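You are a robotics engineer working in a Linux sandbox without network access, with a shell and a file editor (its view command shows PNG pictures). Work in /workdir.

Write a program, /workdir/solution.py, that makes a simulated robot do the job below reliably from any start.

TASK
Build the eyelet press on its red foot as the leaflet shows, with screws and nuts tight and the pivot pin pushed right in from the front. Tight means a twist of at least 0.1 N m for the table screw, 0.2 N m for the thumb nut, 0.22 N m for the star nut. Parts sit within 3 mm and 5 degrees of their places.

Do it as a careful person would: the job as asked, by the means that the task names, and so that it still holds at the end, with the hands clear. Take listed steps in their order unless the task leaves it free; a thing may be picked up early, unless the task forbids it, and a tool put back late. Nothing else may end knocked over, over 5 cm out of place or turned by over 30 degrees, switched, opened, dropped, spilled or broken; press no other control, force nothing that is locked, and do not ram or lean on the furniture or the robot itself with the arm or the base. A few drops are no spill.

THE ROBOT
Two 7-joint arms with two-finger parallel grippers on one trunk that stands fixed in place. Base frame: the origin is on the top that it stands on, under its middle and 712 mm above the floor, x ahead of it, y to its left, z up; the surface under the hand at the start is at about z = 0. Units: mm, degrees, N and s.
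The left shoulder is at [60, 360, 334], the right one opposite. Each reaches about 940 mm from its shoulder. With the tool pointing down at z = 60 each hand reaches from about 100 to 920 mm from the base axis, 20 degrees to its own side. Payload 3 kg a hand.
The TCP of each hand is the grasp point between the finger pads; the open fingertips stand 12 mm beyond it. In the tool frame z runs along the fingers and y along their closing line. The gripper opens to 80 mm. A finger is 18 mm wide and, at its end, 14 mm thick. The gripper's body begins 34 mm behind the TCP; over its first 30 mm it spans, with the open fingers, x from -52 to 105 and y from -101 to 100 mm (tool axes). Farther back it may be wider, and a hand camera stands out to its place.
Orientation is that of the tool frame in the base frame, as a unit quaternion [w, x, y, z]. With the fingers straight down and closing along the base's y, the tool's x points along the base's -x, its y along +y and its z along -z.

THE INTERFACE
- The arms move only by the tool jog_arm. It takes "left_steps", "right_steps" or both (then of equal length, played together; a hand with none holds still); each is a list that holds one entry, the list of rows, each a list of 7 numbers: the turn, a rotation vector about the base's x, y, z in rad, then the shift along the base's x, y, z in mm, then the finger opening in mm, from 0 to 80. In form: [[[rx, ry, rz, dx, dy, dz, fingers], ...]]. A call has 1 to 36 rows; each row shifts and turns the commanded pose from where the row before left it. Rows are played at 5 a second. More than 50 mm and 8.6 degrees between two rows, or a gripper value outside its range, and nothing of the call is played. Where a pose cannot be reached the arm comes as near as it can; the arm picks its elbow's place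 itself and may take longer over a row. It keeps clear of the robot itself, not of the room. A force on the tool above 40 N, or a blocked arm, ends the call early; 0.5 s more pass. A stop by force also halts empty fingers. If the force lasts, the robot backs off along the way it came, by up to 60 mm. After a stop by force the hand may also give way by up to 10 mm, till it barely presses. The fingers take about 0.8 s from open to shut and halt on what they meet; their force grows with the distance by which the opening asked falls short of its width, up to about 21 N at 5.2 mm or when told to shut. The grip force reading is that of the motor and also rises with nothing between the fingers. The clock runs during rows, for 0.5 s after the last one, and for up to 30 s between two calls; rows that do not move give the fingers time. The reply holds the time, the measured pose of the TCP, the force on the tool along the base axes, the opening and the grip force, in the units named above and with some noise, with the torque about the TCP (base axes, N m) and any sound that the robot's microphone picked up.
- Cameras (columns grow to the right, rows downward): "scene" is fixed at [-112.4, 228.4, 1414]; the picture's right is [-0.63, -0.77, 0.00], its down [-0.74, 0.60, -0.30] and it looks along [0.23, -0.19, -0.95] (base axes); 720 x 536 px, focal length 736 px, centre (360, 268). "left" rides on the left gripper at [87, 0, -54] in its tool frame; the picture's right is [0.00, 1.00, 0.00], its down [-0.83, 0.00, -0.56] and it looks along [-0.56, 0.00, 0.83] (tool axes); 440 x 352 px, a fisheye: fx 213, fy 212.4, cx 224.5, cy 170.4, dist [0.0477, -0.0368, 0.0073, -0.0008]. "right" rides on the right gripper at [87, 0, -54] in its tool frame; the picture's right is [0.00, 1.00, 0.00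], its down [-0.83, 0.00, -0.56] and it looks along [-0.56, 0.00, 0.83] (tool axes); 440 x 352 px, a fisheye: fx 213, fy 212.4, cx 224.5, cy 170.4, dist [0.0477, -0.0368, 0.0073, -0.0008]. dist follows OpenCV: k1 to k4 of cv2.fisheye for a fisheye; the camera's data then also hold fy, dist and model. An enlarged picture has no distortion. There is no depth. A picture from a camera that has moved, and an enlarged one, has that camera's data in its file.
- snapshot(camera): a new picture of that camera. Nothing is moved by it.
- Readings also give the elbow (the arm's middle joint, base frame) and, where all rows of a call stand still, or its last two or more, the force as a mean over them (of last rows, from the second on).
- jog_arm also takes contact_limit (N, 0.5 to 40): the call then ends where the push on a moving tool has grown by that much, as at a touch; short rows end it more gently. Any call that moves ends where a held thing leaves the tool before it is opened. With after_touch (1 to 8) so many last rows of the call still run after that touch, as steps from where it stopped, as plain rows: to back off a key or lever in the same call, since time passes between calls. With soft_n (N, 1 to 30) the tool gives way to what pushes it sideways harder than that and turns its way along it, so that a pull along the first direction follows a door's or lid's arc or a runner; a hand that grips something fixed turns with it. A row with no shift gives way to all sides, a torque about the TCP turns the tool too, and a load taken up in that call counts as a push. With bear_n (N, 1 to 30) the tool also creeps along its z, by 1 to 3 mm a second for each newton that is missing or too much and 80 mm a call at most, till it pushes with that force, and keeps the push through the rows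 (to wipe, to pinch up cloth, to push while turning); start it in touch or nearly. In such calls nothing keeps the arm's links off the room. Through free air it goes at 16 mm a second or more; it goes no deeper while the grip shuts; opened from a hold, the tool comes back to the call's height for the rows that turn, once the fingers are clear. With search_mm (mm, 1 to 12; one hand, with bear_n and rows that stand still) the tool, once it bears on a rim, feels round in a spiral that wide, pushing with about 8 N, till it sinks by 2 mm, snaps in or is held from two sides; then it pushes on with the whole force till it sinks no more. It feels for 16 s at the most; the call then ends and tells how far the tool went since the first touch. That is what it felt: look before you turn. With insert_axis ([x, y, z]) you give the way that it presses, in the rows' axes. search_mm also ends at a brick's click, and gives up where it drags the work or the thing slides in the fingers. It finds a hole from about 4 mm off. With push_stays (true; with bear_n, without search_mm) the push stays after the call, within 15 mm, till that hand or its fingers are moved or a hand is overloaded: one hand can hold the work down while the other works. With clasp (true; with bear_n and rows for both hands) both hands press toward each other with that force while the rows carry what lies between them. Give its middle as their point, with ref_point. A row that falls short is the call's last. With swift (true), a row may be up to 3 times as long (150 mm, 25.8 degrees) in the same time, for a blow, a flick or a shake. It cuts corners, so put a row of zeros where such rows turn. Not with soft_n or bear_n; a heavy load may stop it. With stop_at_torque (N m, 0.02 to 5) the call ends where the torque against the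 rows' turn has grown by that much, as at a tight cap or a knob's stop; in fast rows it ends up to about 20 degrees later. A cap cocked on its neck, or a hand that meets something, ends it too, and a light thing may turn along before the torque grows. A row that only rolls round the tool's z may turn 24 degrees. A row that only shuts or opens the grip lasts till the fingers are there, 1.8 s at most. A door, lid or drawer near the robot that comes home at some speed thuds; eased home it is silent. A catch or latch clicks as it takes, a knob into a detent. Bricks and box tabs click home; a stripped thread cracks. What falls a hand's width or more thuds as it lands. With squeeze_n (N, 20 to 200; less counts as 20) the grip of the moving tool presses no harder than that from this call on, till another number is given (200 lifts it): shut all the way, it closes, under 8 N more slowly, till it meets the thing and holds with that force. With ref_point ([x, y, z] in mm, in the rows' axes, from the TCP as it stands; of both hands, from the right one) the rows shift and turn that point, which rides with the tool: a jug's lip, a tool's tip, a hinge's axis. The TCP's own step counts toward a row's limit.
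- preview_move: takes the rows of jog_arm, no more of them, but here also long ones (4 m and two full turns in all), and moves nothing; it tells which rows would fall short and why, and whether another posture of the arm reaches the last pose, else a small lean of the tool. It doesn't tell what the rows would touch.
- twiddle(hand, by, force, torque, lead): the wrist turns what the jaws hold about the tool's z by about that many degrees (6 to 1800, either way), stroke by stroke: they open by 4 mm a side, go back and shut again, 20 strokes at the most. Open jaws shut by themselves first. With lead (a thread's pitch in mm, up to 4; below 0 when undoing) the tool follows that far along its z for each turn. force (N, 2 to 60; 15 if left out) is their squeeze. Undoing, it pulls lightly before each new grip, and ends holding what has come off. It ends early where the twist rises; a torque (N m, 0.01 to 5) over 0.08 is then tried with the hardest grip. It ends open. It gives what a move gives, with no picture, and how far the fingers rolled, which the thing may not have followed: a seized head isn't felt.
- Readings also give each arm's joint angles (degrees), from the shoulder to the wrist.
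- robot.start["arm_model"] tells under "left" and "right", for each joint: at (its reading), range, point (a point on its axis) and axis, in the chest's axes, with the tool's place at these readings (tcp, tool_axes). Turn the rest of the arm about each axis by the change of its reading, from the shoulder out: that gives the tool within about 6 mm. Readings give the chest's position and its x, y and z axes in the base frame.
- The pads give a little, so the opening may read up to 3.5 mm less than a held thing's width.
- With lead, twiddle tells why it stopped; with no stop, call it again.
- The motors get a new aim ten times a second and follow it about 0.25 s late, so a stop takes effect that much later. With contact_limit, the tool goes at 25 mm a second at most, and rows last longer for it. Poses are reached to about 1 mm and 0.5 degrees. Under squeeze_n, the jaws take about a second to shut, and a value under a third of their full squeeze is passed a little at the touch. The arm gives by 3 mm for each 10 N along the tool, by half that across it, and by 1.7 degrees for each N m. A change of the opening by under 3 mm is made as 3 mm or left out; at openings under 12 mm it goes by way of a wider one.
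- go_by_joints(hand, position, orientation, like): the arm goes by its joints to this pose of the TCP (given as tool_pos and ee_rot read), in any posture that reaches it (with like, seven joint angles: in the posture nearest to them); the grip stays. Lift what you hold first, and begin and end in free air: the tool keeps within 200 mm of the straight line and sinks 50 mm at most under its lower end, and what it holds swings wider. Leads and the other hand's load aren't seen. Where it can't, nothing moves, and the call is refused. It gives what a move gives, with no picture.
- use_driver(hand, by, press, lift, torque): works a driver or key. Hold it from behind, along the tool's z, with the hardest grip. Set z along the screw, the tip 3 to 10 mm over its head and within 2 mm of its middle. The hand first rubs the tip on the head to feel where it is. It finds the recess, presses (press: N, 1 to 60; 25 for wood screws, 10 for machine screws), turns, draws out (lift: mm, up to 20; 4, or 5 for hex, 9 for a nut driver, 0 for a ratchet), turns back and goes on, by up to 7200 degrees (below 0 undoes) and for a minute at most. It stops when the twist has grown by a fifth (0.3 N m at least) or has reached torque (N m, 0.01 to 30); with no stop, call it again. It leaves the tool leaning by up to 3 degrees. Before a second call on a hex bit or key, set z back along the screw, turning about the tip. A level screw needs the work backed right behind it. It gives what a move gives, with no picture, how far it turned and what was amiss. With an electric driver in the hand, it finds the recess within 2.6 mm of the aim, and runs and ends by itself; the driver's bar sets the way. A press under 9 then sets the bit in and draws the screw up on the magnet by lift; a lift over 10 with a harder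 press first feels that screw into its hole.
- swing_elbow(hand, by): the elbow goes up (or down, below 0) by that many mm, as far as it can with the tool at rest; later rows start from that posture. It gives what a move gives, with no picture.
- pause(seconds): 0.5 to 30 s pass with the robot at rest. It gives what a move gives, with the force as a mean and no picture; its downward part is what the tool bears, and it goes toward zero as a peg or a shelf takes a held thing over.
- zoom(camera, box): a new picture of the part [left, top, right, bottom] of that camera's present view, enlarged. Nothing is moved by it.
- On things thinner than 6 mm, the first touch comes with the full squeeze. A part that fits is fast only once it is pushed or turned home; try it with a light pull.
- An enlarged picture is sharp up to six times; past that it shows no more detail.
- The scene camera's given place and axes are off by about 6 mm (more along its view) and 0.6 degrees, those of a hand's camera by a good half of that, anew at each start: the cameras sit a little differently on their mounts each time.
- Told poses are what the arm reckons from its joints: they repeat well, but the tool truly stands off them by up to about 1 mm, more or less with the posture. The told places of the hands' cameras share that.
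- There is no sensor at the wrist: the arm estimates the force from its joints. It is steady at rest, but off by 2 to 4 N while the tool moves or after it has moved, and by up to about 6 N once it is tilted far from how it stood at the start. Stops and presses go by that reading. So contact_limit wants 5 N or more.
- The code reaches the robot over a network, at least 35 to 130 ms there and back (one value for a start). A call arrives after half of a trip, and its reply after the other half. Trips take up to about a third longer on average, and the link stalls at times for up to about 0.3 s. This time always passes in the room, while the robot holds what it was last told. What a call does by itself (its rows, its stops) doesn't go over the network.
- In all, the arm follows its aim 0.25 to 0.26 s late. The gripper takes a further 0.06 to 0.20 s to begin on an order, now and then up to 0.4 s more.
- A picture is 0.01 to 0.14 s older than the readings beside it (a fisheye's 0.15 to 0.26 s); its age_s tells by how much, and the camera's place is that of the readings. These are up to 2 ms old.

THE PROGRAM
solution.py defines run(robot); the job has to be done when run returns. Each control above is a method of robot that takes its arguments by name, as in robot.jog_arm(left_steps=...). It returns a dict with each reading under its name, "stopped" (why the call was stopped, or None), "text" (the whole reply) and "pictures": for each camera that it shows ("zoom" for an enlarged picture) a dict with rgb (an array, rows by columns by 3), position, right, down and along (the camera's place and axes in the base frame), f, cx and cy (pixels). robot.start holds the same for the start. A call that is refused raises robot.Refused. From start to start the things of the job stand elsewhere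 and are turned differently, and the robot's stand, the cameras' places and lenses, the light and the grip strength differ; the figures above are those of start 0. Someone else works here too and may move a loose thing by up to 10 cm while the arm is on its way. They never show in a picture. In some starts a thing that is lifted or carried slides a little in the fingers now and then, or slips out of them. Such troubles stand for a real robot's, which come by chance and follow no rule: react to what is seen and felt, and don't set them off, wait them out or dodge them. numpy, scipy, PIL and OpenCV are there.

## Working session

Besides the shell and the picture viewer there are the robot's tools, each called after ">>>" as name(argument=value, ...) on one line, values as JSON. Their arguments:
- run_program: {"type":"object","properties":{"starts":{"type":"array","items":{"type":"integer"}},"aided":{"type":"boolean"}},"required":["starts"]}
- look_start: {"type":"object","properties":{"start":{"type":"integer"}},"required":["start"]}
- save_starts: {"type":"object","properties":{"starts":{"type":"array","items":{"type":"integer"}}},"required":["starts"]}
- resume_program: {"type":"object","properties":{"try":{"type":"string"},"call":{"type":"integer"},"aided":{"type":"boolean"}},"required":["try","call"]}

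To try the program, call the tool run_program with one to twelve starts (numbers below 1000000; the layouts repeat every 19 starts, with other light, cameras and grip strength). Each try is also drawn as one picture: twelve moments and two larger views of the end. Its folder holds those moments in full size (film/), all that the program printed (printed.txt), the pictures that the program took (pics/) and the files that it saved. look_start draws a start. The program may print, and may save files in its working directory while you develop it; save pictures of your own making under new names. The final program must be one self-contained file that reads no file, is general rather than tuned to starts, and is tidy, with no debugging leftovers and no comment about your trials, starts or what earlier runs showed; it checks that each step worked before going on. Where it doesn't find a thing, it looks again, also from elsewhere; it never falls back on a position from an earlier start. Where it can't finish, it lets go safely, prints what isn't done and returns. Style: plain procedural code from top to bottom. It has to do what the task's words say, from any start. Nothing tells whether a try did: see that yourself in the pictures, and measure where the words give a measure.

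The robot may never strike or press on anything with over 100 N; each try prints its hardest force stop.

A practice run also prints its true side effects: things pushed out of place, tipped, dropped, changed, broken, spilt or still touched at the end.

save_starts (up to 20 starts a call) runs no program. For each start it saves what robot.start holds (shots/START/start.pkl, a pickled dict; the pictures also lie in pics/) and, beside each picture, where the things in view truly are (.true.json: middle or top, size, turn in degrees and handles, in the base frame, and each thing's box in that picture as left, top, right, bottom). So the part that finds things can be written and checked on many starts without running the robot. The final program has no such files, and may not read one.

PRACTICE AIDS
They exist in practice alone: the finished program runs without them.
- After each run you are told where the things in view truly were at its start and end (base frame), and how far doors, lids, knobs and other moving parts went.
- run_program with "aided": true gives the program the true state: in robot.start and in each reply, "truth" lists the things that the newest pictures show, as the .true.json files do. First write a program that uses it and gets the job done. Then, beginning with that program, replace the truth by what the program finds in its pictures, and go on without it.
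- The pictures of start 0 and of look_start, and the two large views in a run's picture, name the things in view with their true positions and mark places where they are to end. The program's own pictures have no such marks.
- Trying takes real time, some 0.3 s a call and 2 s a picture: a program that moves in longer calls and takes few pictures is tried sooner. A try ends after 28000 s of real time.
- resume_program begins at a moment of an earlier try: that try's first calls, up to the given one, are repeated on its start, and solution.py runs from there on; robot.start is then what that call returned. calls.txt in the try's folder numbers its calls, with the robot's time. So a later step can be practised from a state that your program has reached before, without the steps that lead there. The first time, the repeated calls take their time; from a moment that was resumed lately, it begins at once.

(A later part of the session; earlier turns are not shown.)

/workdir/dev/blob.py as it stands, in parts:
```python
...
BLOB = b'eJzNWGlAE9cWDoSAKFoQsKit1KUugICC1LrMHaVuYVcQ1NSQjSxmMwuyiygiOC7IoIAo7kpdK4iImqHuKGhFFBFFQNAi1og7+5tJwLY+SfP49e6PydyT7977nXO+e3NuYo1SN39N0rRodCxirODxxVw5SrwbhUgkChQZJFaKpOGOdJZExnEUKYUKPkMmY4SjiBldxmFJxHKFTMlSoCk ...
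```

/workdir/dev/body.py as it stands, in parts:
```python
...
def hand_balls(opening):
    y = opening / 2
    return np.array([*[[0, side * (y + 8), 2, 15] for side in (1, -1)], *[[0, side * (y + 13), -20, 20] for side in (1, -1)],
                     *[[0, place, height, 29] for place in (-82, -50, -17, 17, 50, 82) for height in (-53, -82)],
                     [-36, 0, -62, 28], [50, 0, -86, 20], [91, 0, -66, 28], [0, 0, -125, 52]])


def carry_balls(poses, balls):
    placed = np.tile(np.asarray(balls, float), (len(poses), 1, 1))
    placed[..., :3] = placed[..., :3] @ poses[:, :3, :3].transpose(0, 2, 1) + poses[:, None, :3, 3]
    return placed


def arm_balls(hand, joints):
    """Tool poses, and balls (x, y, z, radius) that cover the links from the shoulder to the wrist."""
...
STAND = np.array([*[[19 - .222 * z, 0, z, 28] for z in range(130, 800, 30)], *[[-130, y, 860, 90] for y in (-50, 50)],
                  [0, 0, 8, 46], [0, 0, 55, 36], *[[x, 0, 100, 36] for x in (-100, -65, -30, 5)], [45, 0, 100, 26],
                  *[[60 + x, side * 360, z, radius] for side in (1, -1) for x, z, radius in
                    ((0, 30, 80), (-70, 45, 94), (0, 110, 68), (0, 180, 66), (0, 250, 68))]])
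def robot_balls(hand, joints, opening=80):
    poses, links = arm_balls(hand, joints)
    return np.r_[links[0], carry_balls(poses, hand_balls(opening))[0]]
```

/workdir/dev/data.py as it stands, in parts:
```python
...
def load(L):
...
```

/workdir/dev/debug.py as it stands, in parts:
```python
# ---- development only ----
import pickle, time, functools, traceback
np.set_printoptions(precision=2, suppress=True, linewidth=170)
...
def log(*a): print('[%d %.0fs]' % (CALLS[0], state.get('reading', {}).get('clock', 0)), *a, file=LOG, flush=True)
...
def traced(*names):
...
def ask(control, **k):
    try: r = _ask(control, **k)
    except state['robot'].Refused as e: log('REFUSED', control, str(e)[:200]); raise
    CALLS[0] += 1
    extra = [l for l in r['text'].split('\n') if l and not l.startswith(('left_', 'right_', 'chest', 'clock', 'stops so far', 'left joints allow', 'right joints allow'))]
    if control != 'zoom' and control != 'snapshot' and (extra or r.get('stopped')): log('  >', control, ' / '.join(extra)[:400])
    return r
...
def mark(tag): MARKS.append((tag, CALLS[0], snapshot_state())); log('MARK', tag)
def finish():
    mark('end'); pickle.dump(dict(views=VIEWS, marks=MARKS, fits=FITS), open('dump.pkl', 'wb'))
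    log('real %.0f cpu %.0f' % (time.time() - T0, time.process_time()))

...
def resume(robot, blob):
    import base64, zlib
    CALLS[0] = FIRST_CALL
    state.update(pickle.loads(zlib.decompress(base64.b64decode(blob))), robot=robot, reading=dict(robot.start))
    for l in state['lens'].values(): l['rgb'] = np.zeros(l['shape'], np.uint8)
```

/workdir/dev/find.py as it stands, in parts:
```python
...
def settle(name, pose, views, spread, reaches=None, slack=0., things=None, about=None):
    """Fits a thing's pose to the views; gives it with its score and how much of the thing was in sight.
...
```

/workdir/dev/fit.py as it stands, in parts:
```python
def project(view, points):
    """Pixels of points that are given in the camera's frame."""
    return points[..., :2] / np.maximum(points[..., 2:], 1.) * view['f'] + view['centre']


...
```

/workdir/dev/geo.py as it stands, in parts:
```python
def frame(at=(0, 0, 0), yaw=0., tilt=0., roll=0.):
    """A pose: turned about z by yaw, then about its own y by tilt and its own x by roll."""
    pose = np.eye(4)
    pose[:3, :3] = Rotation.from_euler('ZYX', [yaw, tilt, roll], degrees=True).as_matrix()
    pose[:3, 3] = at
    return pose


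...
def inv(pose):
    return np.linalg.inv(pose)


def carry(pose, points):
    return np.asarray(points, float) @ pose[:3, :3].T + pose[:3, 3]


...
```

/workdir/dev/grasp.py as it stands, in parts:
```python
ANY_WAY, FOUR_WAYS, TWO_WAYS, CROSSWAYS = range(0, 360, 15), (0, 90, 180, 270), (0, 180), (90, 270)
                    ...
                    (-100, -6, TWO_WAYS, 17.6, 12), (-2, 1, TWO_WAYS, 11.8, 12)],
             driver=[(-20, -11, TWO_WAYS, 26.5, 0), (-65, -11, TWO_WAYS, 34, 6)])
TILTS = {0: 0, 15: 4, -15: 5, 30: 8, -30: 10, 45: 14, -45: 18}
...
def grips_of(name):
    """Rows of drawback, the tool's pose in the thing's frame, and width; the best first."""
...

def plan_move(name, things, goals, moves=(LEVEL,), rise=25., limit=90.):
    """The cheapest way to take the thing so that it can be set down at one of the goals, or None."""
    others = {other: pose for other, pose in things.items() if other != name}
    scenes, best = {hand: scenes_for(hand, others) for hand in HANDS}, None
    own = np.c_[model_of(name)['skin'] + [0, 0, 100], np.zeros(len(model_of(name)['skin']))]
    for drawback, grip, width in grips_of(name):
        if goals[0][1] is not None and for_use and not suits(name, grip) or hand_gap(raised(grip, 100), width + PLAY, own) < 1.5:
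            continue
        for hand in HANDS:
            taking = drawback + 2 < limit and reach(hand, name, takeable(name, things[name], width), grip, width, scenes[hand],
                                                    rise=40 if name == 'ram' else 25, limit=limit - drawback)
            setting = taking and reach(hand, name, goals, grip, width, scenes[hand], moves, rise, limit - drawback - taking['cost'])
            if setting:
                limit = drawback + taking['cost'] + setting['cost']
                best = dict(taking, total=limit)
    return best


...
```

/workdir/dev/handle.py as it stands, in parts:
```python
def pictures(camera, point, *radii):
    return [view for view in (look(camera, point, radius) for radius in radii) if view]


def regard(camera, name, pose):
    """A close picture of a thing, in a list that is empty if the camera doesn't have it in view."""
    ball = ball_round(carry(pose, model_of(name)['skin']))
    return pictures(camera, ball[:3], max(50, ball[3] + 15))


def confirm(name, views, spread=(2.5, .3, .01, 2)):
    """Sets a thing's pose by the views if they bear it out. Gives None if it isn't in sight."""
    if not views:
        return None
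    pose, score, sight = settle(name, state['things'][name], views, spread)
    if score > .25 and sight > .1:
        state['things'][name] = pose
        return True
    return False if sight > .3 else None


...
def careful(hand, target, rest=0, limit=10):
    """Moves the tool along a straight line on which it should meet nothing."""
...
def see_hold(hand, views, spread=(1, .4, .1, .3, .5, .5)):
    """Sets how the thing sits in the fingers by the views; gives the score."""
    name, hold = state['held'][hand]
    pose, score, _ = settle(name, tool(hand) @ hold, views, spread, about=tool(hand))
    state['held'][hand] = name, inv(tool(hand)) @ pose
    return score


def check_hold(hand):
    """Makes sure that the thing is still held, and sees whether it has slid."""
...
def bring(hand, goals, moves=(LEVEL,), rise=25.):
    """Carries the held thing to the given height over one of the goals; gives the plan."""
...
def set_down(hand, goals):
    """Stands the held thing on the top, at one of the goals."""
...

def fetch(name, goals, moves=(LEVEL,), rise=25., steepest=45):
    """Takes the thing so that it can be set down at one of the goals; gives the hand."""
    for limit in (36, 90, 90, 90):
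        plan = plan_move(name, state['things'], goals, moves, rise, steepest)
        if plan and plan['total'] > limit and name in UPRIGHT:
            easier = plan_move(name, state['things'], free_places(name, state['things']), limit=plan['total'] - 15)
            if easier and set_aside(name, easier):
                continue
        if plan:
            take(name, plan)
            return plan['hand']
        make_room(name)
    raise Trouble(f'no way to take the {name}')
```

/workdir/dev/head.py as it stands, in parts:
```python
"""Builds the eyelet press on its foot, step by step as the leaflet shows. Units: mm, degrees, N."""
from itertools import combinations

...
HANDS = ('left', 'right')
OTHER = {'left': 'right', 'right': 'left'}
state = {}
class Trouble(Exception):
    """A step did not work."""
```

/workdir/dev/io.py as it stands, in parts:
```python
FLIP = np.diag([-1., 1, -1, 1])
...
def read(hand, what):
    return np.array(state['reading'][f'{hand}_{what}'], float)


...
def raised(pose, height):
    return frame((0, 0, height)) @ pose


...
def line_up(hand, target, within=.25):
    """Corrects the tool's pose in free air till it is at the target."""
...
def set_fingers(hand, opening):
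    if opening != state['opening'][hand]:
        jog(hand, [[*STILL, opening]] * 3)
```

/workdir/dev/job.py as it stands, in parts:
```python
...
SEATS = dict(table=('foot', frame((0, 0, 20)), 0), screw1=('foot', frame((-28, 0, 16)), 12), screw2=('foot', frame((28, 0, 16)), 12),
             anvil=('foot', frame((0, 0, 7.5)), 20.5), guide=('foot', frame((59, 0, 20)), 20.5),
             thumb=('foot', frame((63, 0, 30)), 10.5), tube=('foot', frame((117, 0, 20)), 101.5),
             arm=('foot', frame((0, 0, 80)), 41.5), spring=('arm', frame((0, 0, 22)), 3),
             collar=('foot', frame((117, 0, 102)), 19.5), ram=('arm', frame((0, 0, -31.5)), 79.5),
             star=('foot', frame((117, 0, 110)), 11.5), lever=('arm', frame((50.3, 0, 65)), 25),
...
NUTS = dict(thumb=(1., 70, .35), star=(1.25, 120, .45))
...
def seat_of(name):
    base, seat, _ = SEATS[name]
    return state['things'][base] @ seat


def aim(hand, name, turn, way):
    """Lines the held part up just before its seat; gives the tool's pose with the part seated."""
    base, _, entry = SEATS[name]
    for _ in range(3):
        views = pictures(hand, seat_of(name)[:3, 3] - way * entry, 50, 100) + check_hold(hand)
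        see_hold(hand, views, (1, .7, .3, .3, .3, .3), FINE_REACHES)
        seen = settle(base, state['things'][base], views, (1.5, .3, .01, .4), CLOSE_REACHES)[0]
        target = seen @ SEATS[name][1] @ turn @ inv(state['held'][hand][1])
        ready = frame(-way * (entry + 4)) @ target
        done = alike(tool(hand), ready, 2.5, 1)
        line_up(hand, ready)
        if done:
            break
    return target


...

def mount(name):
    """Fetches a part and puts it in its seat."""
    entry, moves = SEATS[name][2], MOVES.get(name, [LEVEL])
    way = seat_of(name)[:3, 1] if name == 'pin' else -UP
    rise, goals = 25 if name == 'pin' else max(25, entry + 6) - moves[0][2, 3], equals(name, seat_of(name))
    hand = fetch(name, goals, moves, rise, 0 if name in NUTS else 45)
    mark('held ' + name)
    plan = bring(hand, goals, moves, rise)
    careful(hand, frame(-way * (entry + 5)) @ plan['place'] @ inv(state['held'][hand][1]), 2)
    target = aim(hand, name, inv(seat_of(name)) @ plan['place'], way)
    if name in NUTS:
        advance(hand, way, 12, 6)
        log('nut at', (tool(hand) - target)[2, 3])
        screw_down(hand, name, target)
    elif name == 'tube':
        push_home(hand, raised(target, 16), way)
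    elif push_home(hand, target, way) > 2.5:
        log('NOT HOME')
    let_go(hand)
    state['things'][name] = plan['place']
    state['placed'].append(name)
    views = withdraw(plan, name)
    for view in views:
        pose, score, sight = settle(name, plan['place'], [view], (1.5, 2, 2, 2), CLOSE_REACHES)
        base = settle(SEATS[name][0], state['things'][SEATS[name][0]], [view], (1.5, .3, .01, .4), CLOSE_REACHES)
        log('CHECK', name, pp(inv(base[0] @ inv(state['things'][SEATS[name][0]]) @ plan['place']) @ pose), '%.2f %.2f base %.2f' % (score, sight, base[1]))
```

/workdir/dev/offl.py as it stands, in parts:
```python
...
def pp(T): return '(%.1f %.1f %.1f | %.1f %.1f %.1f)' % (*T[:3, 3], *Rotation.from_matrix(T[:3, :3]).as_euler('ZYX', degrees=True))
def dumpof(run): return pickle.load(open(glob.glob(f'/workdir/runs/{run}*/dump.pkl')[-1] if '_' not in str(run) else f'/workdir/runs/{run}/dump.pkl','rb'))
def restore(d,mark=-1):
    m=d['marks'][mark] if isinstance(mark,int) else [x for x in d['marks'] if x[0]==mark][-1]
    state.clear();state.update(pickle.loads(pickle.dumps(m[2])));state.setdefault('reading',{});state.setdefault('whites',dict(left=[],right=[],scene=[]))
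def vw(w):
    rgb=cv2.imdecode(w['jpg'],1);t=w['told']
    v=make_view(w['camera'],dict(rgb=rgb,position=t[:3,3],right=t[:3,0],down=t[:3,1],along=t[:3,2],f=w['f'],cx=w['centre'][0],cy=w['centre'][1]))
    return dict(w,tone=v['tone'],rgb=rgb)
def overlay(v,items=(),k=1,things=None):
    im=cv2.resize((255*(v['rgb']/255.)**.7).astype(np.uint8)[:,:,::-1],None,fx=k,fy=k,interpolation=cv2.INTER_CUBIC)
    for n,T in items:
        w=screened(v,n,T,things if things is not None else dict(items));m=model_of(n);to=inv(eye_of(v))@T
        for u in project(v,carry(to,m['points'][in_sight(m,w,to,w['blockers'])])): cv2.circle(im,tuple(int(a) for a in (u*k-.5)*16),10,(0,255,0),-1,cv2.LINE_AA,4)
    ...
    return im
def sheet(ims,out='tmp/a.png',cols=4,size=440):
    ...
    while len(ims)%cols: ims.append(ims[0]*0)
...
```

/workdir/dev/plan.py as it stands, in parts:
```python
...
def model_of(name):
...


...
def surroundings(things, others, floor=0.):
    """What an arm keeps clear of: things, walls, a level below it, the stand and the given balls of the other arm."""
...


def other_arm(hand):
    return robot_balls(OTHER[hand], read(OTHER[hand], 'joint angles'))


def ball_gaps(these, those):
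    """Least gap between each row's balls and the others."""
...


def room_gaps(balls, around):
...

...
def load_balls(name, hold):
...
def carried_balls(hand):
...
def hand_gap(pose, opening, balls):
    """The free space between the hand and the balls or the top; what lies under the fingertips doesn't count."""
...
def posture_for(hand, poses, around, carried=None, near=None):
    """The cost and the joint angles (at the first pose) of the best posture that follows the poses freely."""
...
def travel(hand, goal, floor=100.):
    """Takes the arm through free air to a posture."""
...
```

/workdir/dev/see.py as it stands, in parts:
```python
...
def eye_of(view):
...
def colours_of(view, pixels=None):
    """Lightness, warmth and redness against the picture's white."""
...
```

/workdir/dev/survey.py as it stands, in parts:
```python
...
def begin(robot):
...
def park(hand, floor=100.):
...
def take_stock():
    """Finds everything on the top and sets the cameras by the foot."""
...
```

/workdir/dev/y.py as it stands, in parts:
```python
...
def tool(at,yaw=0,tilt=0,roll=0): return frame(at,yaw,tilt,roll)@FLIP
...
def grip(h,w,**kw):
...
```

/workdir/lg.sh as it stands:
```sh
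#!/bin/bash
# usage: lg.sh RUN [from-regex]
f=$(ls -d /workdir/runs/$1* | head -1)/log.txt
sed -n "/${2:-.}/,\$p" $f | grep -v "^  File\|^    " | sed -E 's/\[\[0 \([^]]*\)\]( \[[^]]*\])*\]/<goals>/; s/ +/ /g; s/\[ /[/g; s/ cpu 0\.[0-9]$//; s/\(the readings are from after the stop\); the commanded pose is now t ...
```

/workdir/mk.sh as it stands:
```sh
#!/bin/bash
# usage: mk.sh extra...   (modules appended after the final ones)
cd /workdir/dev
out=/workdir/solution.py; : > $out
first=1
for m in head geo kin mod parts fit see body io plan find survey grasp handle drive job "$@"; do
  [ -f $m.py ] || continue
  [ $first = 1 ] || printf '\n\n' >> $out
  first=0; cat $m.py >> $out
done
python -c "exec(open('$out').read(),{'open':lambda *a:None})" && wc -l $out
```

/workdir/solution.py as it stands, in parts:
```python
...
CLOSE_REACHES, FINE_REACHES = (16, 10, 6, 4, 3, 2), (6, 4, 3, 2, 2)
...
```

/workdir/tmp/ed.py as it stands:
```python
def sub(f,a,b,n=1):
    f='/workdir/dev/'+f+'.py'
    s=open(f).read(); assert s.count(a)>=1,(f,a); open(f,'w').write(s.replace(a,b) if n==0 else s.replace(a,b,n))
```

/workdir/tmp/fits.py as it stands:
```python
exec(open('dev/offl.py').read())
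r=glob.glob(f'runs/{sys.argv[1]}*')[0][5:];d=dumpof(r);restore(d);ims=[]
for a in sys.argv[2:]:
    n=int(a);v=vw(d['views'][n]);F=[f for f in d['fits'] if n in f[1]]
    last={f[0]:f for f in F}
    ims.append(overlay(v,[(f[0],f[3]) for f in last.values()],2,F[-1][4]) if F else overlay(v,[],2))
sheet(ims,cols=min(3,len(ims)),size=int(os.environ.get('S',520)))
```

```bash
cd /workdir; python - <<'E'
exec(open('tmp/ed.py').read())
sub('grasp',"if goals[0][1] is not None and for_use and not suits(name, grip) or hand_gap","if suits and not suits(grip) or hand_gap")
sub('grasp',"rise=25., limit=90.):","rise=25., suits=None, limit=90.):")
sub('grasp',"driver=[(-20, -11, TWO_WAYS, 26.5, 0)","driver=[(-17, -11, TWO_WAYS, 26.5, 0)")
sub('handle',"rise=25., steepest=45):","rise=25., suits=None):")
sub('handle',"moves, rise, steepest)","moves, rise, suits)")
sub('handle',"spread=(2.5, .3, .01, 2)","spread=(3, .2, .01, 2)")
sub('job',"(1, .7, .3, .3, .3, .3), FINE_REACHES)","(.7, .3, .1, .3, .3, .3))")
sub('job',"(1.5, .3, .01, .4), CLOSE_REACHES)[0]","(1, .1, .01, .3))[0]")
sub('job',", CLOSE_REACHES)",")",0)
sub('job',"views = pictures(hand, seat_of(name)[:3, 3] - way * entry, 50, 100) + check_hold(hand)","views = pictures(hand, seat_of(name)[:3, 3] - way * entry, 50) + check_hold(hand)")
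sub('job',"seen = settle(base, state['things'][base], views, ","seen = settle(base, state['things'][base], views + regard(hand, base, state['things'][base]), ")
sub('job',"0 if name in NUTS else 45)","upright if name in NUTS else None)")
sub('job',"def mount(name):","def upright(grip):\n    return grip[2, 2] < -.99\n\n\ndef mount(name):")
sub('head',"import combinations","import combinations, product")
sub('plan',"""def other_arm(hand):
    return robot_balls(OTHER[hand], read(OTHER[hand], 'joint angles'))""","""def other_arm(hand):
    poses, links = arm_balls(OTHER[hand], read(OTHER[hand], 'joint angles'))
    return np.r_[links[0], carry_balls(poses, carried_balls(OTHER[hand]))[0]]""")
E
cat > dev/drive.py <<'E'
REAR, TIP_DOWN = frame((-80, 0, 0), tilt=90), frame((0, 0, 99), tilt=90)
BACKED_OFF = frame((0, 0, -90))


def leaves_rear_free(grip):
    return hand_gap(raised(REAR, 300), 50, carry_balls(raised(grip, 300)[None], hand_balls(40))[0]) > 3


def meeting(grips, side):
    """A pose in the air, pointing to that side, at which both hands can grip the driver; and the postures before it."""
    around, options = surroundings(state['things'], np.zeros((0, 4)), 100.), []
    for x, z, yaw, tilt in product((400, 330, 260), (330, 420), (90, 65, 115), (45, 25, 60)):
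        pose = frame((x, 0, z), yaw if side == 'left' else -yaw, tilt)
        ways = {hand: posture_for(hand, [pose @ grip @ BACKED_OFF, pose @ grip], around, hand_balls(80)) for hand, grip in grips.items()}
        balls = np.concatenate([load_balls('driver', pose), *carry_balls(pose @ np.array(list(grips.values())), hand_balls(60))])
        if min(room_gaps(balls, around), ball_gaps(balls, STAND)) > 35:
            options.append((sum(cost for cost, _ in ways.values()), pose, ways))
    cost, pose, ways = min(options, key=lambda option: option[0], default=(np.inf, None, None))
    if cost == np.inf:
        raise Trouble('no room to pass the driver from hand to hand')
    return pose, {hand: joints for hand, (_, joints) in ways.items()}


def hand_over(giver, grip, width):
    """Passes the driver to the other hand, which takes it with the given grip."""
    taker = OTHER[giver]
    own = inv(state['held'][giver][1])
    pose, postures = meeting({giver: own, taker: grip}, giver if grip is REAR else taker)
    set_fingers(taker, width + 18)
    for hand in (giver, taker):
        travel(hand, postures[hand])
    careful(giver, pose @ own, 2)
    views = check_hold(giver) + regard(taker, 'driver', pose)
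    see_hold(giver, views, (1.5, .5, 1, 1, 2, 1))
    target = tool(giver) @ state['held'][giver][1] @ grip
    careful(taker, target @ frame((0, 0, -40)))
    line_up(taker, target @ frame((0, 0, -40)), .6)
    careful(taker, target)
    set_fingers(taker, 0)
    log('widths', read(giver, 'width'), read(taker, 'width'), read(giver, 'ft_force'), read(taker, 'ft_force'))
    if abs(read(taker, 'width') + 1 - width) > 6:
        raise Trouble('the second hand missed the driver')
    state['held'][taker], state['width'][taker] = ('driver', inv(grip)), float(read(taker, 'width'))
    del state['held'][giver]
    set_fingers(giver, state['width'][giver] + 22)
    careful(giver, tool(giver) @ BACKED_OFF)
    park(giver)


def drive(hand, name):
    """Drives a screw home."""
    top = raised(state['things'][name], 22 + 6)
    goals = [(0, frame(top[:3, 3], yaw) @ TIP_DOWN) for yaw in ANY_WAY]
    plan = bring(hand, goals, [frame(roll=roll) for roll in (0, -45, 45)], 15)
    for _ in range(8):
        views = pictures(hand, top[:3, 3], 50) + check_hold(hand)
        see_hold(hand, views, (.5, .3, .5, 1, 1, .3))
        seen = settle('foot', state['things']['foot'], regard(hand, 'foot', state['things']['foot']), (1, .1, .01, .3))[0]
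        line_up(hand, seen @ inv(state['things']['foot']) @ plan['place'] @ inv(state['held'][hand][1]), .5)
        pictures(hand, top[:3, 3], 30)
        log('before', pp(tool(hand)), read(hand, 'joint angles'))
        reply = ask('use_driver', hand=hand, by=3000, press=10, torque=.25)
        log('after', pp(tool(hand)), read(hand, 'joint angles'), read(hand, 'ft_force'), reply['stopped'], [k for k in reply if not k.startswith(HANDS)])
        pictures(hand, top[:3, 3], 30)
        careful(hand, plan['bend'], 2, 20)
        if reply['stopped']:
            break
    state['things'][name] = raised(state['things'][name], -6)
    careful(hand, plan['top'])


def drive_screws():
    home = state['things']['driver']
    goals = [(0, home)]
    first = fetch('driver', goals, suits=leaves_rear_free)
    mark('held driver')
    neck = inv(state['held'][first][1])
    hand_over(first, REAR, 33)
    mark('passed driver')
    for name in ('screw1', 'screw2'):
        drive(OTHER[first], name)
        mark('driven ' + name)
    hand_over(OTHER[first], neck, 26.5)
    set_down(first, goals)
    state['placed'].append('driver')
E
cat > dev/t2.py <<'E'
traced('plan_move', 'take', 'bring', 'aim', 'push_home', 'set_down', 'make_room', 'hand_over', 'meeting')
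def run(robot):
    try:
        if 'BLOB' in globals(): resume(robot, BLOB)
        else: begin(robot); take_stock(); mark('stock')
        for name in SEATS:
            if name == 'anvil' and 'driver' not in state['placed']: drive_screws(); mark('done driver')
            if name not in state['placed']: mount(name); mark('done ' + name)
    except Exception: log(traceback.format_exc()); print('FAILED', traceback.format_exc()[-200:])
    finish()
E
cat > tmp/t.py <<'E'
exec(open('dev/offl.py').read())
for dr,g,w in grips_of('driver'): print(dr,w,pp(g@FLIP),leaves_rear_free(g))
d=dumpof('018');restore(d,'stock')
for first in HANDS:
  for dr,g,w in grips_of('driver'):
    if leaves_rear_free(g):
        t=time.time();p,j=meeting({first:g,OTHER[first]:REAR},first);print(first,pp(g@FLIP),pp(p),j['left'].round(),j['right'].round(),'%.1f'%(time.time()-t))
E
OMP_NUM_THREADS=1 python tmp/t.py; ./mk.sh debug t2
```

```text
0 26.5 (-17.0 0.0 1.0 | 0.0 0.0 0.0) False
0 26.5 (-17.0 0.0 1.0 | 180.0 0.0 0.0) True
4 26.5 (-17.0 0.0 3.2 | 0.0 15.0 0.0) True
4 26.5 (-17.0 0.0 3.2 | 180.0 15.0 0.0) True
5 26.5 (-17.0 0.0 3.2 | 0.0 -15.0 0.0) False
5 26.5 (-17.0 0.0 3.2 | 180.0 -15.0 0.0) True
6 34 (-65.0 0.0 1.0 | 0.0 0.0 0.0) False
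6 34 (-65.0 0.0 1.0 | 180.0 0.0 0.0) False
8 26.5 (-17.0 0.0 4.4 | 0.0 30.0 0.0) True
8 26.5 (-17.0 0.0 4.4 | 180.0 30.0 0.0) True
10 26.5 (-17.0 0.0 4.4 | 0.0 -30.0 0.0) False
10 26.5 (-17.0 0.0 4.4 | 180.0 -30.0 0.0) True
10 34 (-65.0 0.0 3.2 | 0.0 15.0 0.0) False
10 34 (-65.0 0.0 3.2 | 180.0 15.0 0.0) False
11 34 (-65.0 0.0 3.2 | 0.0 -15.0 0.0) False
11 34 (-65.0 0.0 3.2 | 180.0 -15.0 0.0) False
14 26.5 (-17.0 0.0 4.6 | 0.0 45.0 0.0) True
14 26.5 (-17.0 0.0 4.6 | 180.0 45.0 0.0) False
14 34 (-65.0 0.0 4.4 | 0.0 30.0 0.0) False
14 34 (-65.0 0.0 4.4 | 180.0 30.0 0.0) False
16 34 (-65.0 0.0 4.4 | 0.0 -30.0 0.0) False
16 34 (-65.0 0.0 4.4 | 180.0 -30.0 0.0) False
18 26.5 (-17.0 0.0 4.6 | 0.0 -45.0 0.0) False
18 26.5 (-17.0 0.0 4.6 | 180.0 -45.0 0.0) True
20 34 (-65.0 0.0 4.6 | 0.0 45.0 0.0) False
20 34 (-65.0 0.0 4.6 | 180.0 45.0 0.0) False
24 34 (-65.0 0.0 4.6 | 0.0 -45.0 0.0) False
24 34 (-65.0 0.0 4.6 | 180.0 -45.0 0.0) False
left (-17.0 0.0 1.0 | 180.0 0.0 0.0) (400.0 0.0 420.0 | 65.0 60.0 0.0) [  14.  -16.    3.  125.   60.   88. -111.] [ 37. -40.   0. 131.  15.  63. -31.] 0.4
left (-17.0 0.0 3.2 | 0.0 15.0 0.0) (330.0 0.0 420.0 | 65.0 60.0 0.0) [ 13. -24.   2. 141.  72.  93.  61.] [ 49. -50.  -2. 137.   8.  65. -19.] 0.4
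left (-17.0 0.0 3.2 | 180.0 15.0 0.0) (330.0 0.0 420.0 | 115.0 45.0 0.0) [ 50. -43.  -0. 141.   9.  53. -19.] [ 19. -28.  -2. 124.  44.  91. -99.] 0.4
left (-17.0 0.0 3.2 | 180.0 -15.0 0.0) (330.0 0.0 420.0 | 65.0 60.0 0.0) [  13.  -24.    2.  141.   72.   93. -119.] [ 49. -50.  -2. 137.   8.  65. -19.] 0.4
left (-17.0 0.0 4.4 | 0.0 30.0 0.0) (400.0 0.0 330.0 | 90.0 25.0 0.0) [ 28. -29.   1. 149.  68.  51.  77.] [   7.  -35.    1.  154.   71.   72. -115.] 0.4
left (-17.0 0.0 4.4 | 180.0 30.0 0.0) (330.0 0.0 330.0 | 115.0 45.0 0.0) [ 52. -31.  -0. 139.   4.  58. -15.] [  19.  -28.   -0.  136.   45.   82. -107.] 0.4
left (-17.0 0.0 4.4 | 180.0 -30.0 0.0) (400.0 0.0 420.0 | 115.0 25.0 0.0) [ 41. -44.   2. 154.  50.  25. -59.] [  18.  -12.  -12.  121.   58.   97. -115.] 0.4
left (-17.0 0.0 4.6 | 0.0 45.0 0.0) (330.0 0.0 420.0 | 115.0 25.0 0.0) [ 80. -54. -14. 154. 126. -12.  45.] [   7.  -24.   -1.  132.   59.   99. -115.] 0.4
left (-17.0 0.0 4.6 | 180.0 -45.0 0.0) (330.0 0.0 420.0 | 115.0 25.0 0.0) [  80.  -54.  -14.  154.  126.  -12. -135.] [   7.  -24.   -1.  132.   59.   99. -115.] 0.4
right (-17.0 0.0 1.0 | 180.0 0.0 0.0) (400.0 0.0 420.0 | -65.0 60.0 -0.0) [ 37. -40.   0. 131.  15.  63. -31.] [  14.  -16.    3.  125.   60.   88. -111.] 0.4
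right (-17.0 0.0 3.2 | 0.0 15.0 0.0) (330.0 0.0 420.0 | -65.0 60.0 -0.0) [ 49. -50.  -2. 137.   8.  65. -19.] [ 13. -24.   2. 141.  72.  93.  61.] 0.4
right (-17.0 0.0 3.2 | 180.0 15.0 0.0) (330.0 0.0 420.0 | -115.0 45.0 0.0) [ 19. -28.  -2. 124.  44.  91. -99.] [ 50. -43.  -0. 141.   9.  53. -19.] 0.4
right (-17.0 0.0 3.2 | 180.0 -15.0 0.0) (330.0 0.0 420.0 | -65.0 60.0 -0.0) [ 49. -50.  -2. 137.   8.  65. -19.] [  13.  -24.    2.  141.   72.   93. -119.] 0.4
right (-17.0 0.0 4.4 | 0.0 30.0 0.0) (400.0 0.0 420.0 | -90.0 60.0 0.0) [ 23. -31.   4. 121.  29.  77. -67.] [ 12. -29.   1. 155.  99.  79.  53.] 0.4
right (-17.0 0.0 4.4 | 180.0 30.0 0.0) (330.0 0.0 330.0 | -115.0 45.0 0.0) [  19.  -28.   -0.  136.   45.   82. -107.] [ 52. -31.  -0. 139.   4.  58. -15.] 0.4
right (-17.0 0.0 4.4 | 180.0 -30.0 0.0) (400.0 0.0 420.0 | -115.0 25.0 0.0) [  18.  -12.  -12.  121.   58.   97. -115.] [ 41. -44.   2. 154.  50.  25. -59.] 0.4
right (-17.0 0.0 4.6 | 0.0 45.0 0.0) (400.0 0.0 420.0 | -90.0 45.0 0.0) [ 13. -37.   4. 133.  47.  75. -83.] [  7. -29.   7. 155. 100.  81.  53.] 0.5
right (-17.0 0.0 4.6 | 180.0 -45.0 0.0) (400.0 0.0 420.0 | -90.0 45.0 0.0) [ 13. -37.   4. 133.  47.  75. -83.] [   7.  -29.    7.  155.  100.   81. -127.] 0.4
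1644 /workdir/solution.py
```

>>> run_program(starts=[0])

```text
start 0: the program ran to its end; ended at 394 s after 298 calls; force stops 0; side effects: ep driver is still touched; picture: runs/020_start0/film.png
truly, at the start (base frame, mm): press table middle [210.0, 265.0, 4.0], turned 10.0 degrees; eyelet anvil middle [362.0, -200.0, 17.0], turned 131.0 degrees; edge guide middle [218.0, 109.0, 9.0], turned 87.0 degrees; spacer tube middle [340.0, 147.0, 30.0], turned 178.0 degrees; press arm middle [91.0, 177.0, 39.0], turned 126.0 degrees; clamp collar middle [397.0, 121.0, 4.0], turned -113.0 degrees; return spring middle [450.0, 143.0, 13.0], turned 111.0 degrees; press ram middle [413.0, -403.0, 52.0], turned -84.0 degrees; press lever middle [306.0, -518.0, 11.0], turned 23.0 degrees; pivot pin middle [317.0, -410.0, 20.0], turned -84.0 degrees; table screw middle [399.0, -258.0, 19.0], turned -84.0 degrees; table screw middle [403.0, -301.0, 19.0], turned -84.0 degrees; thumb nut middle [187.0, -267.0, 8.0], turned -87.0 degrees; star nut middle [186.0, -352.0, 8.0], turned -65.0 degrees; desk fan plug middle [685.0, 130.0, 160.0], turned -90.0 degrees; desk fan vanes middle [414.0, 344.0, 265.0], turned to 0.0 degrees (shut 0.0, open 180.0)
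truly, at the end (base frame, mm): press table middle [334.0, -35.0, 24.0], turned 90.0 degrees; eyelet anvil middle [362.0, -200.0, 17.0], turned 131.0 degrees; edge guide middle [218.0, 109.0, 9.0], turned 87.0 degrees; spacer tube middle [340.0, 147.0, 30.0], turned 178.0 degrees; press arm middle [91.0, 177.0, 39.0], turned 126.0 degrees; clamp collar middle [397.0, 121.0, 4.0], turned -113.0 degrees; return spring middle [450.0, 143.0, 13.0], turned 111.0 degrees; press ram middle [413.0, -403.0, 52.0], turned -84.0 degrees; press lever middle [306.0, -518.0, 11.0], turned 23.0 degrees; pivot pin middle [317.0, -409.0, 20.0], turned -84.0 degrees; table screw middle [334.0, -7.0, 27.0], turned 74.0 degrees; table screw middle [334.0, -63.0, 27.0], turned -166.0 degrees; thumb nut middle [187.0, -267.0, 8.0], turned -87.0 degrees; star nut middle [186.0, -352.0, 8.0], turned -65.0 degrees; cross screwdriver middle [342.0, -7.0, 143.0], turned 177.0 degrees; leaflet middle [571.0, -147.0, 133.0], turned -94.0 degrees
truly, parts that move: desk fan vanes turns from 0 (shut) to 180 (open) degrees: 0 at the start, 0 to 0 on the way, 0 at the end; desk fan speed dial turns from 0 (shut) to 120 (open) degrees: 0 at the start, 0 to 0 on the way, 0 at the end
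solution.py:1571: UserWarning: Gimbal lock detected. Setting third angle to zero since it is not possible to uniquely determine all angles.
  if isinstance(a, dict): return '<view>' if 'tone' in a else '{' + ' '.join(f'{k}={short(v)}' for k, v in a.items()) + '}' if len(a) < 9 and 'tree' not in a else '<dict>'
solution.py:1581: UserWarning: Gimbal lock detected. Setting third angle to zero since it is not possible to uniquely determine all angles.
  log(f.__name__, *map(short, a), short(k) if k else '', '->', short(r), 'cpu %.1f' % (time.process_time() - t)); return r
FAILED ine 68, in call
           ~~~~~~~~~~~~^^
Refused: null is not a number from 0 to 20
```

```bash
cd /workdir; sed -i 's/^import pickle, time, functools, traceback/import pickle, time, functools, traceback, warnings; warnings.simplefilter("ignore")/' dev/debug.py; ./lg.sh 020 "MARK stock" | cut -c1-200
```

```text
[134 90s] MARK stock
[134 90s] plan_move table <dict> <goals> [(0.0 0 0.0 | 0 0.0 0)] 25.00 None -> <right tilt 15 cost 4 10 wait 30 at (208.8 265.7 15.7 | 10.3 15.0 0) top [209. 266. 161.]> cpu 5.4
[141 133s] fit table [93] d [-0.19 -0.55 -0. ] [0. -0. 0.32] score 0.64 sight 1.00
[143 139s] fit table [94] d [0.3 -0.03 -0. ] [0. -0. 0.03] score 0.69 sight 1.00
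[152 150s] fit table [95] hold d [0.17 0.23 -0.02] [-0.02 -0.14 -0.12] score 0.68 sight 0.79
[154 157s] take table <right tilt 15 cost 4 10 wait 30 at (208.8 265.7 15.7 | 10.3 15.0 0) top [209. 266. 161.]> -> None
[154 157s] MARK held table
[158 162s] fit table [96] hold d [-0.15 -0. -0.14] [0.01 -0.05 0.02] score 0.74 sight 0.79
[159 167s] bring right <goals> [(0.0 0 0.0 | 0 0.0 0)] 25.00 -> <right tilt 15 cost 2 0 wait 30 at (333.5 -34.5 36.2 | 90.3 15.2 -0.1) top [333. -35. 161.]>
[162 169s] fit table [98] hold d [0.06 0. -0.52] [0.01 0.07 -0.03] score 0.69 sight 0.79
[162 169s] fit table [97, 98] hold d [-0.39 0.02 -0.07] [-0. -0.25 -0.02] score 0.75 sight 1.59
[163 169s] fit foot [97, 98, 99] d [-0.13 -0.18 0.03] [0. 0. 0.1] score 0.60 sight 0.45
[169 177s] aim right table (0.0 0 0 | 180.0 0 0.0) [-0. -0. -1.] -> (333.4 -35.0 36.3 | -89.6 -15.5 -179.9)
[170 178s] > jog_arm stopped in row 4 (right hand): the force on the tool changed by as much as was asked; the commanded pose now lies on the row's line, as far along as the tool got
[170 178s] push_home right (333.4 -35.0 36.3 | -89.6 -15.5 -179.9) [-0. -0. -1.] -> 0.09
[175 186s] fit table [100] d [-0.7 -0.2 0.59] [-0.03 0.22 0.28] score 0.77 sight 1.00
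[175 186s] fit foot [100] d [-0.25 0.2 0.13] [0. 0. 0.03] score 0.36 sight 0.05
[175 186s] CHECK table (-0.4 0.5 0.5 | 0.3 0 0.2) 0.77 1.00 base 0.36
[175 186s] fit table [101] d [-0.73 -0.13 0.58] [-0.09 -0.03 0.3 ] score 0.76 sight 1.00
[175 186s] fit foot [101] d [-0.27 0.47 -0.06] [-0. 0. -0.] score 0.49 sight 0.07
[175 186s] CHECK table (-0.6 0.5 0.6 | 0.3 0.1 0) 0.76 1.00 base 0.49
[175 186s] MARK done table
[175 186s] plan_move screw1 <dict> <24> [(0.0 0 0.0 | 0 0.0 0)] 25.00 None -> <left tilt 0 cost 1 1 wait -45 at (399.1 -256.8 35.0 | -24.3 0 0) top [399. -257. 160.]>
[182 198s] fit screw1 [102] d [0.05 -1.71 0. ] [0. 0. -0.] score 0.58 sight 0.60
[184 204s] fit screw1 [103] d [0.37 -0.31 -0. ] [0. 0. -0.] score 0.53 sight 0.63
[188 209s] fit screw1 [104] hold d [0.06 -0.03 0. ] [0. 0.01 0. ] score 0.36 sight 0.22
[190 215s] take screw1 <left tilt 0 cost 1 1 wait -45 at (399.1 -256.8 35.0 | -24.3 0 0) top [399. -257. 160.]> -> None
[190 215s] MARK held screw1
[194 223s] fit screw1 [105] hold d [-0.1 0.15 -0.2 ] [-0.05 0.35 -0. ] score 0.57 sight 0.45
[195 229s] bring left <24> [(0.0 0 0.0 | 0 0.0 0)] 25.00 -> <left tilt 0 cost 1 0 wait -45 at (333.3 -7.2 43.9 | 135.4 0 0.0) top [333. -7. 169.]>
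[198 230s] fit screw1 [107] hold d [-0.13 0.02 -0.08] [-0.01 0.02 -0. ] score 0.53 sight 0.45
[198 230s] fit screw1 [106, 107] hold d [-0.12 0.04 -0. ] [-0.02 0. -0. ] score 0.53 sight 0.90
[199 230s] fit foot [106, 107, 108] d [0.85 0.05 0.01] [0. 0. -0.28] score 0.49 sight 0.49
[205 238s] aim left screw1 (0.0 0 0.0 | -135.0 0 0.0) [-0. -0. -1.] -> (334.4 -7.2 43.9 | -44.8 0 -180.0)
[206 240s] > jog_arm stopped in row 8 (left hand): the force on the tool changed by as much as was asked; the commanded pose now lies on the row's line, as far along as the tool got
[206 240s] push_home left (334.4 -7.2 43.9 | -44.8 0 -180.0) [-0. -0. -1.] -> 0.09
[211 249s] fit screw1 [109] d [0.59 0.34 -0.64] [-0.09 0.31 -0. ] score 0.49 sight 0.53
[211 249s] fit foot [109] d [0.93 0.48 0.02] [0. 0. -0.1] score 0.00 sight 0.00
[211 249s] CHECK screw1 (0.2 0.4 -0.7 | 0.1 -0.2 0.3) 0.49 0.53 base 0.00
[211 249s] fit screw1 [110] d [0.66 0.12 -0.47] [0.02 0.15 -0. ] score 0.53 sight 0.63
[211 249s] fit foot [110] d [0.64 -0.07 0.05] [0. 0. -0.16] score 0.00 sight 0.00
[211 249s] CHECK screw1 (0.2 -0.1 -0.5 | 0.2 -0.1 0.1) 0.53 0.63 base 0.00
[211 249s] MARK done screw1
[211 249s] plan_move screw2 <dict> <24> [(0.0 0 0.0 | 0 0.0 0)] 25.00 None -> <left tilt 0 cost 1 1 wait -45 at (403.4 -299.8 35.0 | -24.3 0 0) top [403. -300. 160.]>
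[216 258s] fit screw2 [111] d [0.19 -1.37 -0. ] [0. 0. -0.] score 0.53 sight 0.62
[218 263s] fit screw2 [112] d [-0.17 -0.18 -0. ] [0. 0. 0.] score 0.57 sight 0.63
[227 274s] fit screw2 [113] hold d [0.1 -0.02 0. ] [0. 0.01 0. ] score 0.22 sight 0.22
[229 281s] take screw2 <left tilt 0 cost 1 1 wait -45 at (403.4 -299.8 35.0 | -24.3 0 0) top [403. -300. 160.]> -> None
[229 281s] MARK held screw2
[233 286s] fit screw2 [114] hold d [-0.11 -0.05 -0.53] [0.01 0.45 0. ] score 0.56 sight 0.45
[234 291s] bring left <24> [(0.0 0 0.0 | 0 0.0 0)] 25.00 -> <left tilt 0 cost 1 0 wait -45 at (333.6 -62.6 43.0 | -104.6 0.2 0) top [334. -63. 168.]>
[237 292s] fit screw2 [116] hold d [-0.31 -0. -0.53] [-0.01 -0.17 -0. ] score 0.54 sight 0.45
[237 292s] fit screw2 [115, 116] hold d [-0.54 -0. -0.02] [-0.01 -0.01 -0. ] score 0.53 sight 0.90
[238 292s] fit foot [115, 116, 117] d [0.42 -0.43 0.02] [0. 0. -0.14] score 0.27 sight 0.12
[244 300s] aim left screw2 (0.0 0 0.0 | -15.0 0 0.0) [-0. -0. -1.] -> (334.1 -62.5 43.0 | 75.3 -0.2 -180.0)
[245 302s] > jog_arm stopped in row 8 (left hand): the force on the tool changed by as much as was asked; the commanded pose now lies on the row's line, as far along as the tool got
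[245 302s] push_home left (334.1 -62.5 43.0 | 75.3 -0.2 -180.0) [-0. -0. -1.] -> 0.19
[250 311s] fit screw2 [118] d [0.27 -0.16 0.02] [0.03 0.04 0.01] score 0.38 sight 0.53
[250 311s] fit foot [118] d [0.34 -0.34 0.11] [-0. 0. -0.23] score 0.47 sight 0.07
[250 311s] CHECK screw2 (-0.2 0 -0.1 | 0.2 0 0) 0.38 0.53 base 0.47
[250 311s] fit screw2 [119] d [0.36 -0.02 -0.21] [0.14 0.08 -0. ] score 0.40 sight 0.62
[250 311s] fit foot [119] d [0.46 -0.01 -0.05] [-0. -0. -0.16] score 0.00 sight 0.00
[250 311s] CHECK screw2 (0.0 0 -0.2 | 0.2 0.1 -0.1) 0.40 0.62 base 0.00
[250 311s] MARK done screw2
[250 311s] plan_move driver <dict> <goals> [(0.0 0 0.0 | 0 0.0 0)] 25.00 <function leaves_rear_free at 0x7f59347442c0> -> <left tilt 0 cost 3 6 wait -45 at (202.5 -112.0 14.7 | 85.5 -2.3 0.2) top [203
[254 318s] fit driver [120] d [-0.26 0.34 -0. ] [-0. -0. 0.19] score 0.52 sight 1.00
[256 324s] fit driver [121] d [0.29 -0.44 -0.01] [0. -0. 0.15] score 0.50 sight 0.98
[260 330s] fit driver [122] hold d [0.08 0.01 0. ] [-0. -0. 0.01] score 0.37 sight 0.42
[262 337s] take driver <left tilt 0 cost 3 6 wait -45 at (202.5 -112.0 14.7 | 85.5 -2.3 0.2) top [203. -112. 160.]> -> None
[262 337s] MARK held driver
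[262 337s] meeting {left=(-16.9 0 0.7 | 0 0.1 -180.0) right=(-80.0 0 0.0 | 0 90.0 0)} left -> [(400.0 0 420.0 | 65.0 60.0 0) {left=[13.98 -16.06 2.85 125.46 59.89 87.46 -111. ] right=[37.37 -40.33 0.2
[269 352s] fit driver [123] hold d [-0.54 -0.01 0.49] [0. -1.21 -0.02] score 0.02 sight 0.34
[270 352s] fit driver [123, 124] hold d [0.09 -0.1 -0.11] [0. 0.19 -0.21] score 0.01 sight 1.04
[279 366s] widths 25.2 31.4 [1.1 -1.1 0.2] [-1.2 1. -0.2]
[283 376s] hand_over left (-80.0 0 0.0 | 0 90.0 0) 33 -> None
[283 376s] MARK passed driver
[286 381s] fit driver [125] hold d [1.57 -0.09 -0.04] [0.05 1.14 -0. ] score 0.00 sight 0.62
[287 386s] bring right <24> [(0.0 0 0.0 | 0 0.0 0) (0.0 0 0.0 | 0 0.0 -45.0) (0.0 0 0.0 | 0 0.0 45.0)] 15 -> <right tilt -90 cost 8 0 wait -45 at (333.1 -6.9 223.0 | 180.0 0 0) top [333. -7. 318.]>
[289 386s] fit driver [127] hold d [2.49 -0. 0.37] [0.01 1.65 -0. ] score 0.00 sight 0.62
[289 386s] fit driver [126, 127] hold d [-0.16 -1.14 0.01] [0.8 -0.1 -0. ] score 0.00 sight 0.63
[290 386s] fit foot [128] d [0.01 -0.46 0. ] [0. 0. 0.09] score 0.63 sight 0.82
[297 394s] before (333.0 -7.6 223.0 | -0.2 2.5 179.3) [54.8 -7. -3. 144. 1.7 45.1 -129.2]
[297 394s] REFUSED use_driver null is not a number from 0 to 20
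[297 394s] Traceback (most recent call last):
Refused: null is not a number from 0 to 20

[297 394s] MARK end
[297 394s] real 455 cpu 63
```

```bash
cd /workdir; S=500 OMP_NUM_THREADS=1 python tmp/fits.py 020 121 123 124 125 126 129
```

```text
(no output)
```

View /workdir/tmp/a.png

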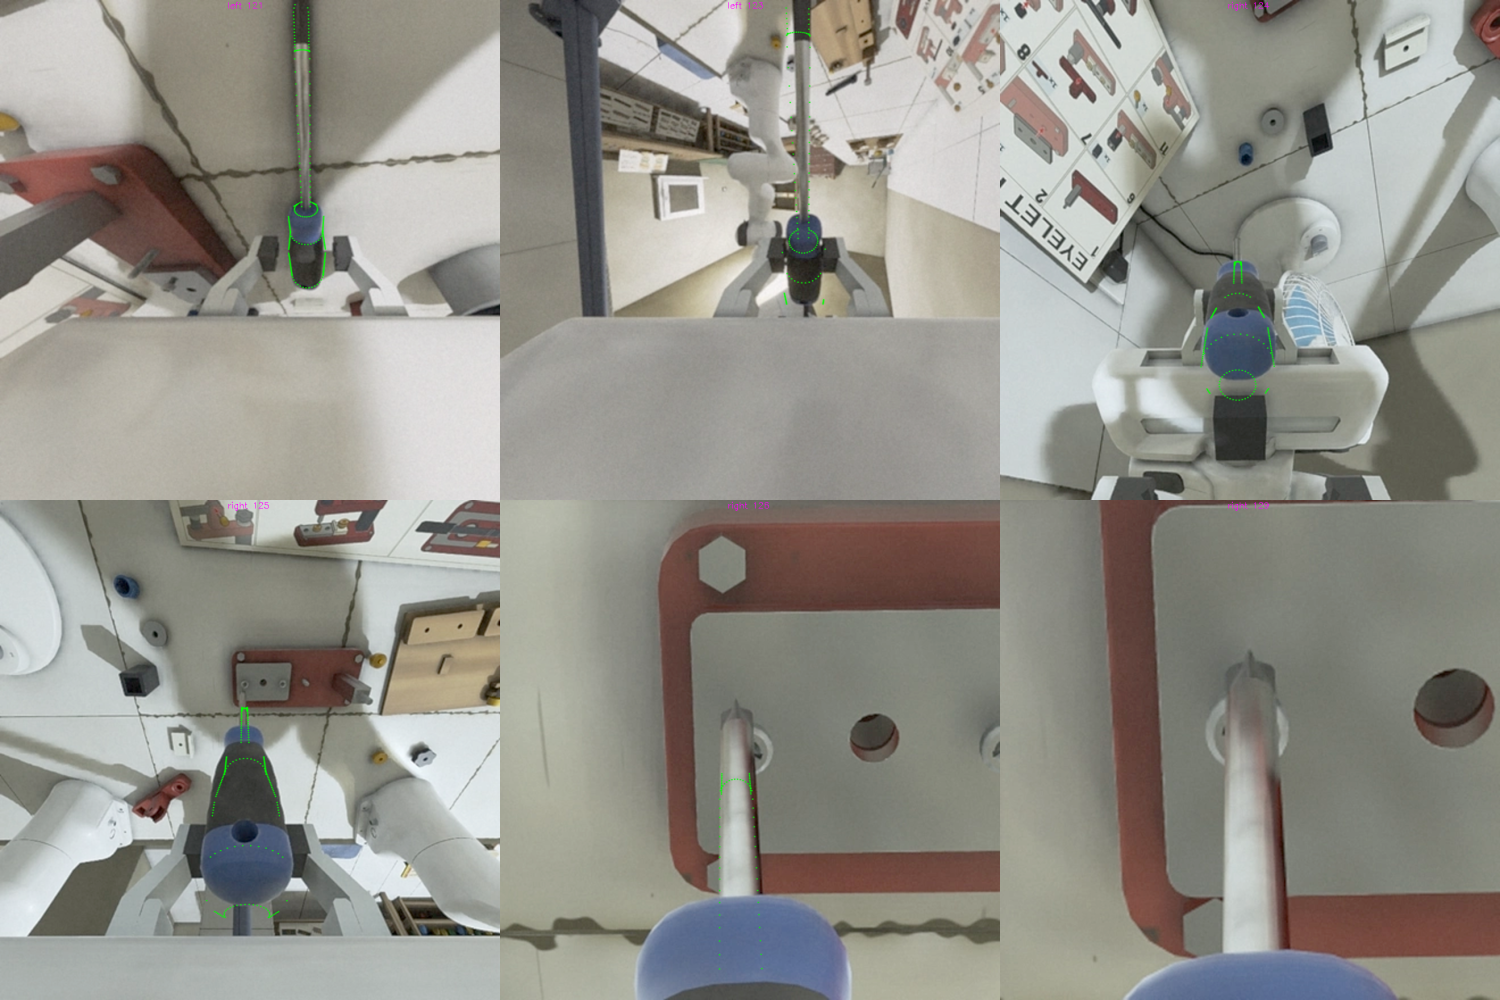

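```bash
cd /workdir; cat > tmp/t.py <<'E'
exec(open('dev/offl.py').read())
d=dumpof('020');restore(d);ims=[]
for ns in ([121],[122],[123,124],[125]):
    name,_,p0,p1,things,call=[f for f in d['fits'] if ns[0] in f[1]][0]
    V=[vw(d['views'][n]) for n in ns]
    a=settle(name,p0,V,(8,1,8,1,4,1),things=things,about=p0)
    print(ns,pp(inv(p0)@a[0]),a[1:])
    for v in V:
        px=project(v,carry(inv(eye_of(v))@a[0],model_of(name)['patch'])).astype(int).clip(0,439)
        print(np.median(colours_of(v,px),axis=0))
        ims.append(overlay(v,[(name,a[0])],3,things))
ims=[i[200:1000,260:1060] for i in ims]
sheet(ims,cols=3,size=620)
E
OMP_NUM_THREADS=1 python tmp/t.py; grep -h -A12 -i '"cross screwdriver"' shots/*/pics/*scene.true.json | head -5 | cut -c1-300; python - <<'E'
import json,glob
for f in sorted(glob.glob('/workdir/shots/*/pics/*.true.json'))[:30]:
    t=json.load(open(f))
    for x in (t if isinstance(t,list) else t.get('things',[])):
        if 'driver' in str(x): print(f[15:],x)
E
```

```text
[121] (2.4 0.2 0.2 | 0.4 1.1 0.0) (np.float64(0.40010458216742684), np.float64(0.9667500462021916))
[-1.03 -0.36  0.06]
[122] (-3.4 0.1 -2.8 | -0.7 0.2 -0.0) (np.float64(0.44727937468047607), np.float64(0.455947724041617))
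[-0.91 -0.41  0.07]
[123, 124] (2.0 0.2 -13.7 | -0.3 0.7 -0.0) (np.float64(0.20297768685956333), np.float64(1.497059696996784))
[-1.   -0.35  0.08]
[-1.08  0.06  0.  ]
[125] (8.3 -0.6 -9.5 | -0.2 -0.9 0.0) (np.float64(0.00478480195278998), np.float64(0.973400773896336))
[-1.13  0.04  0.  ]
```

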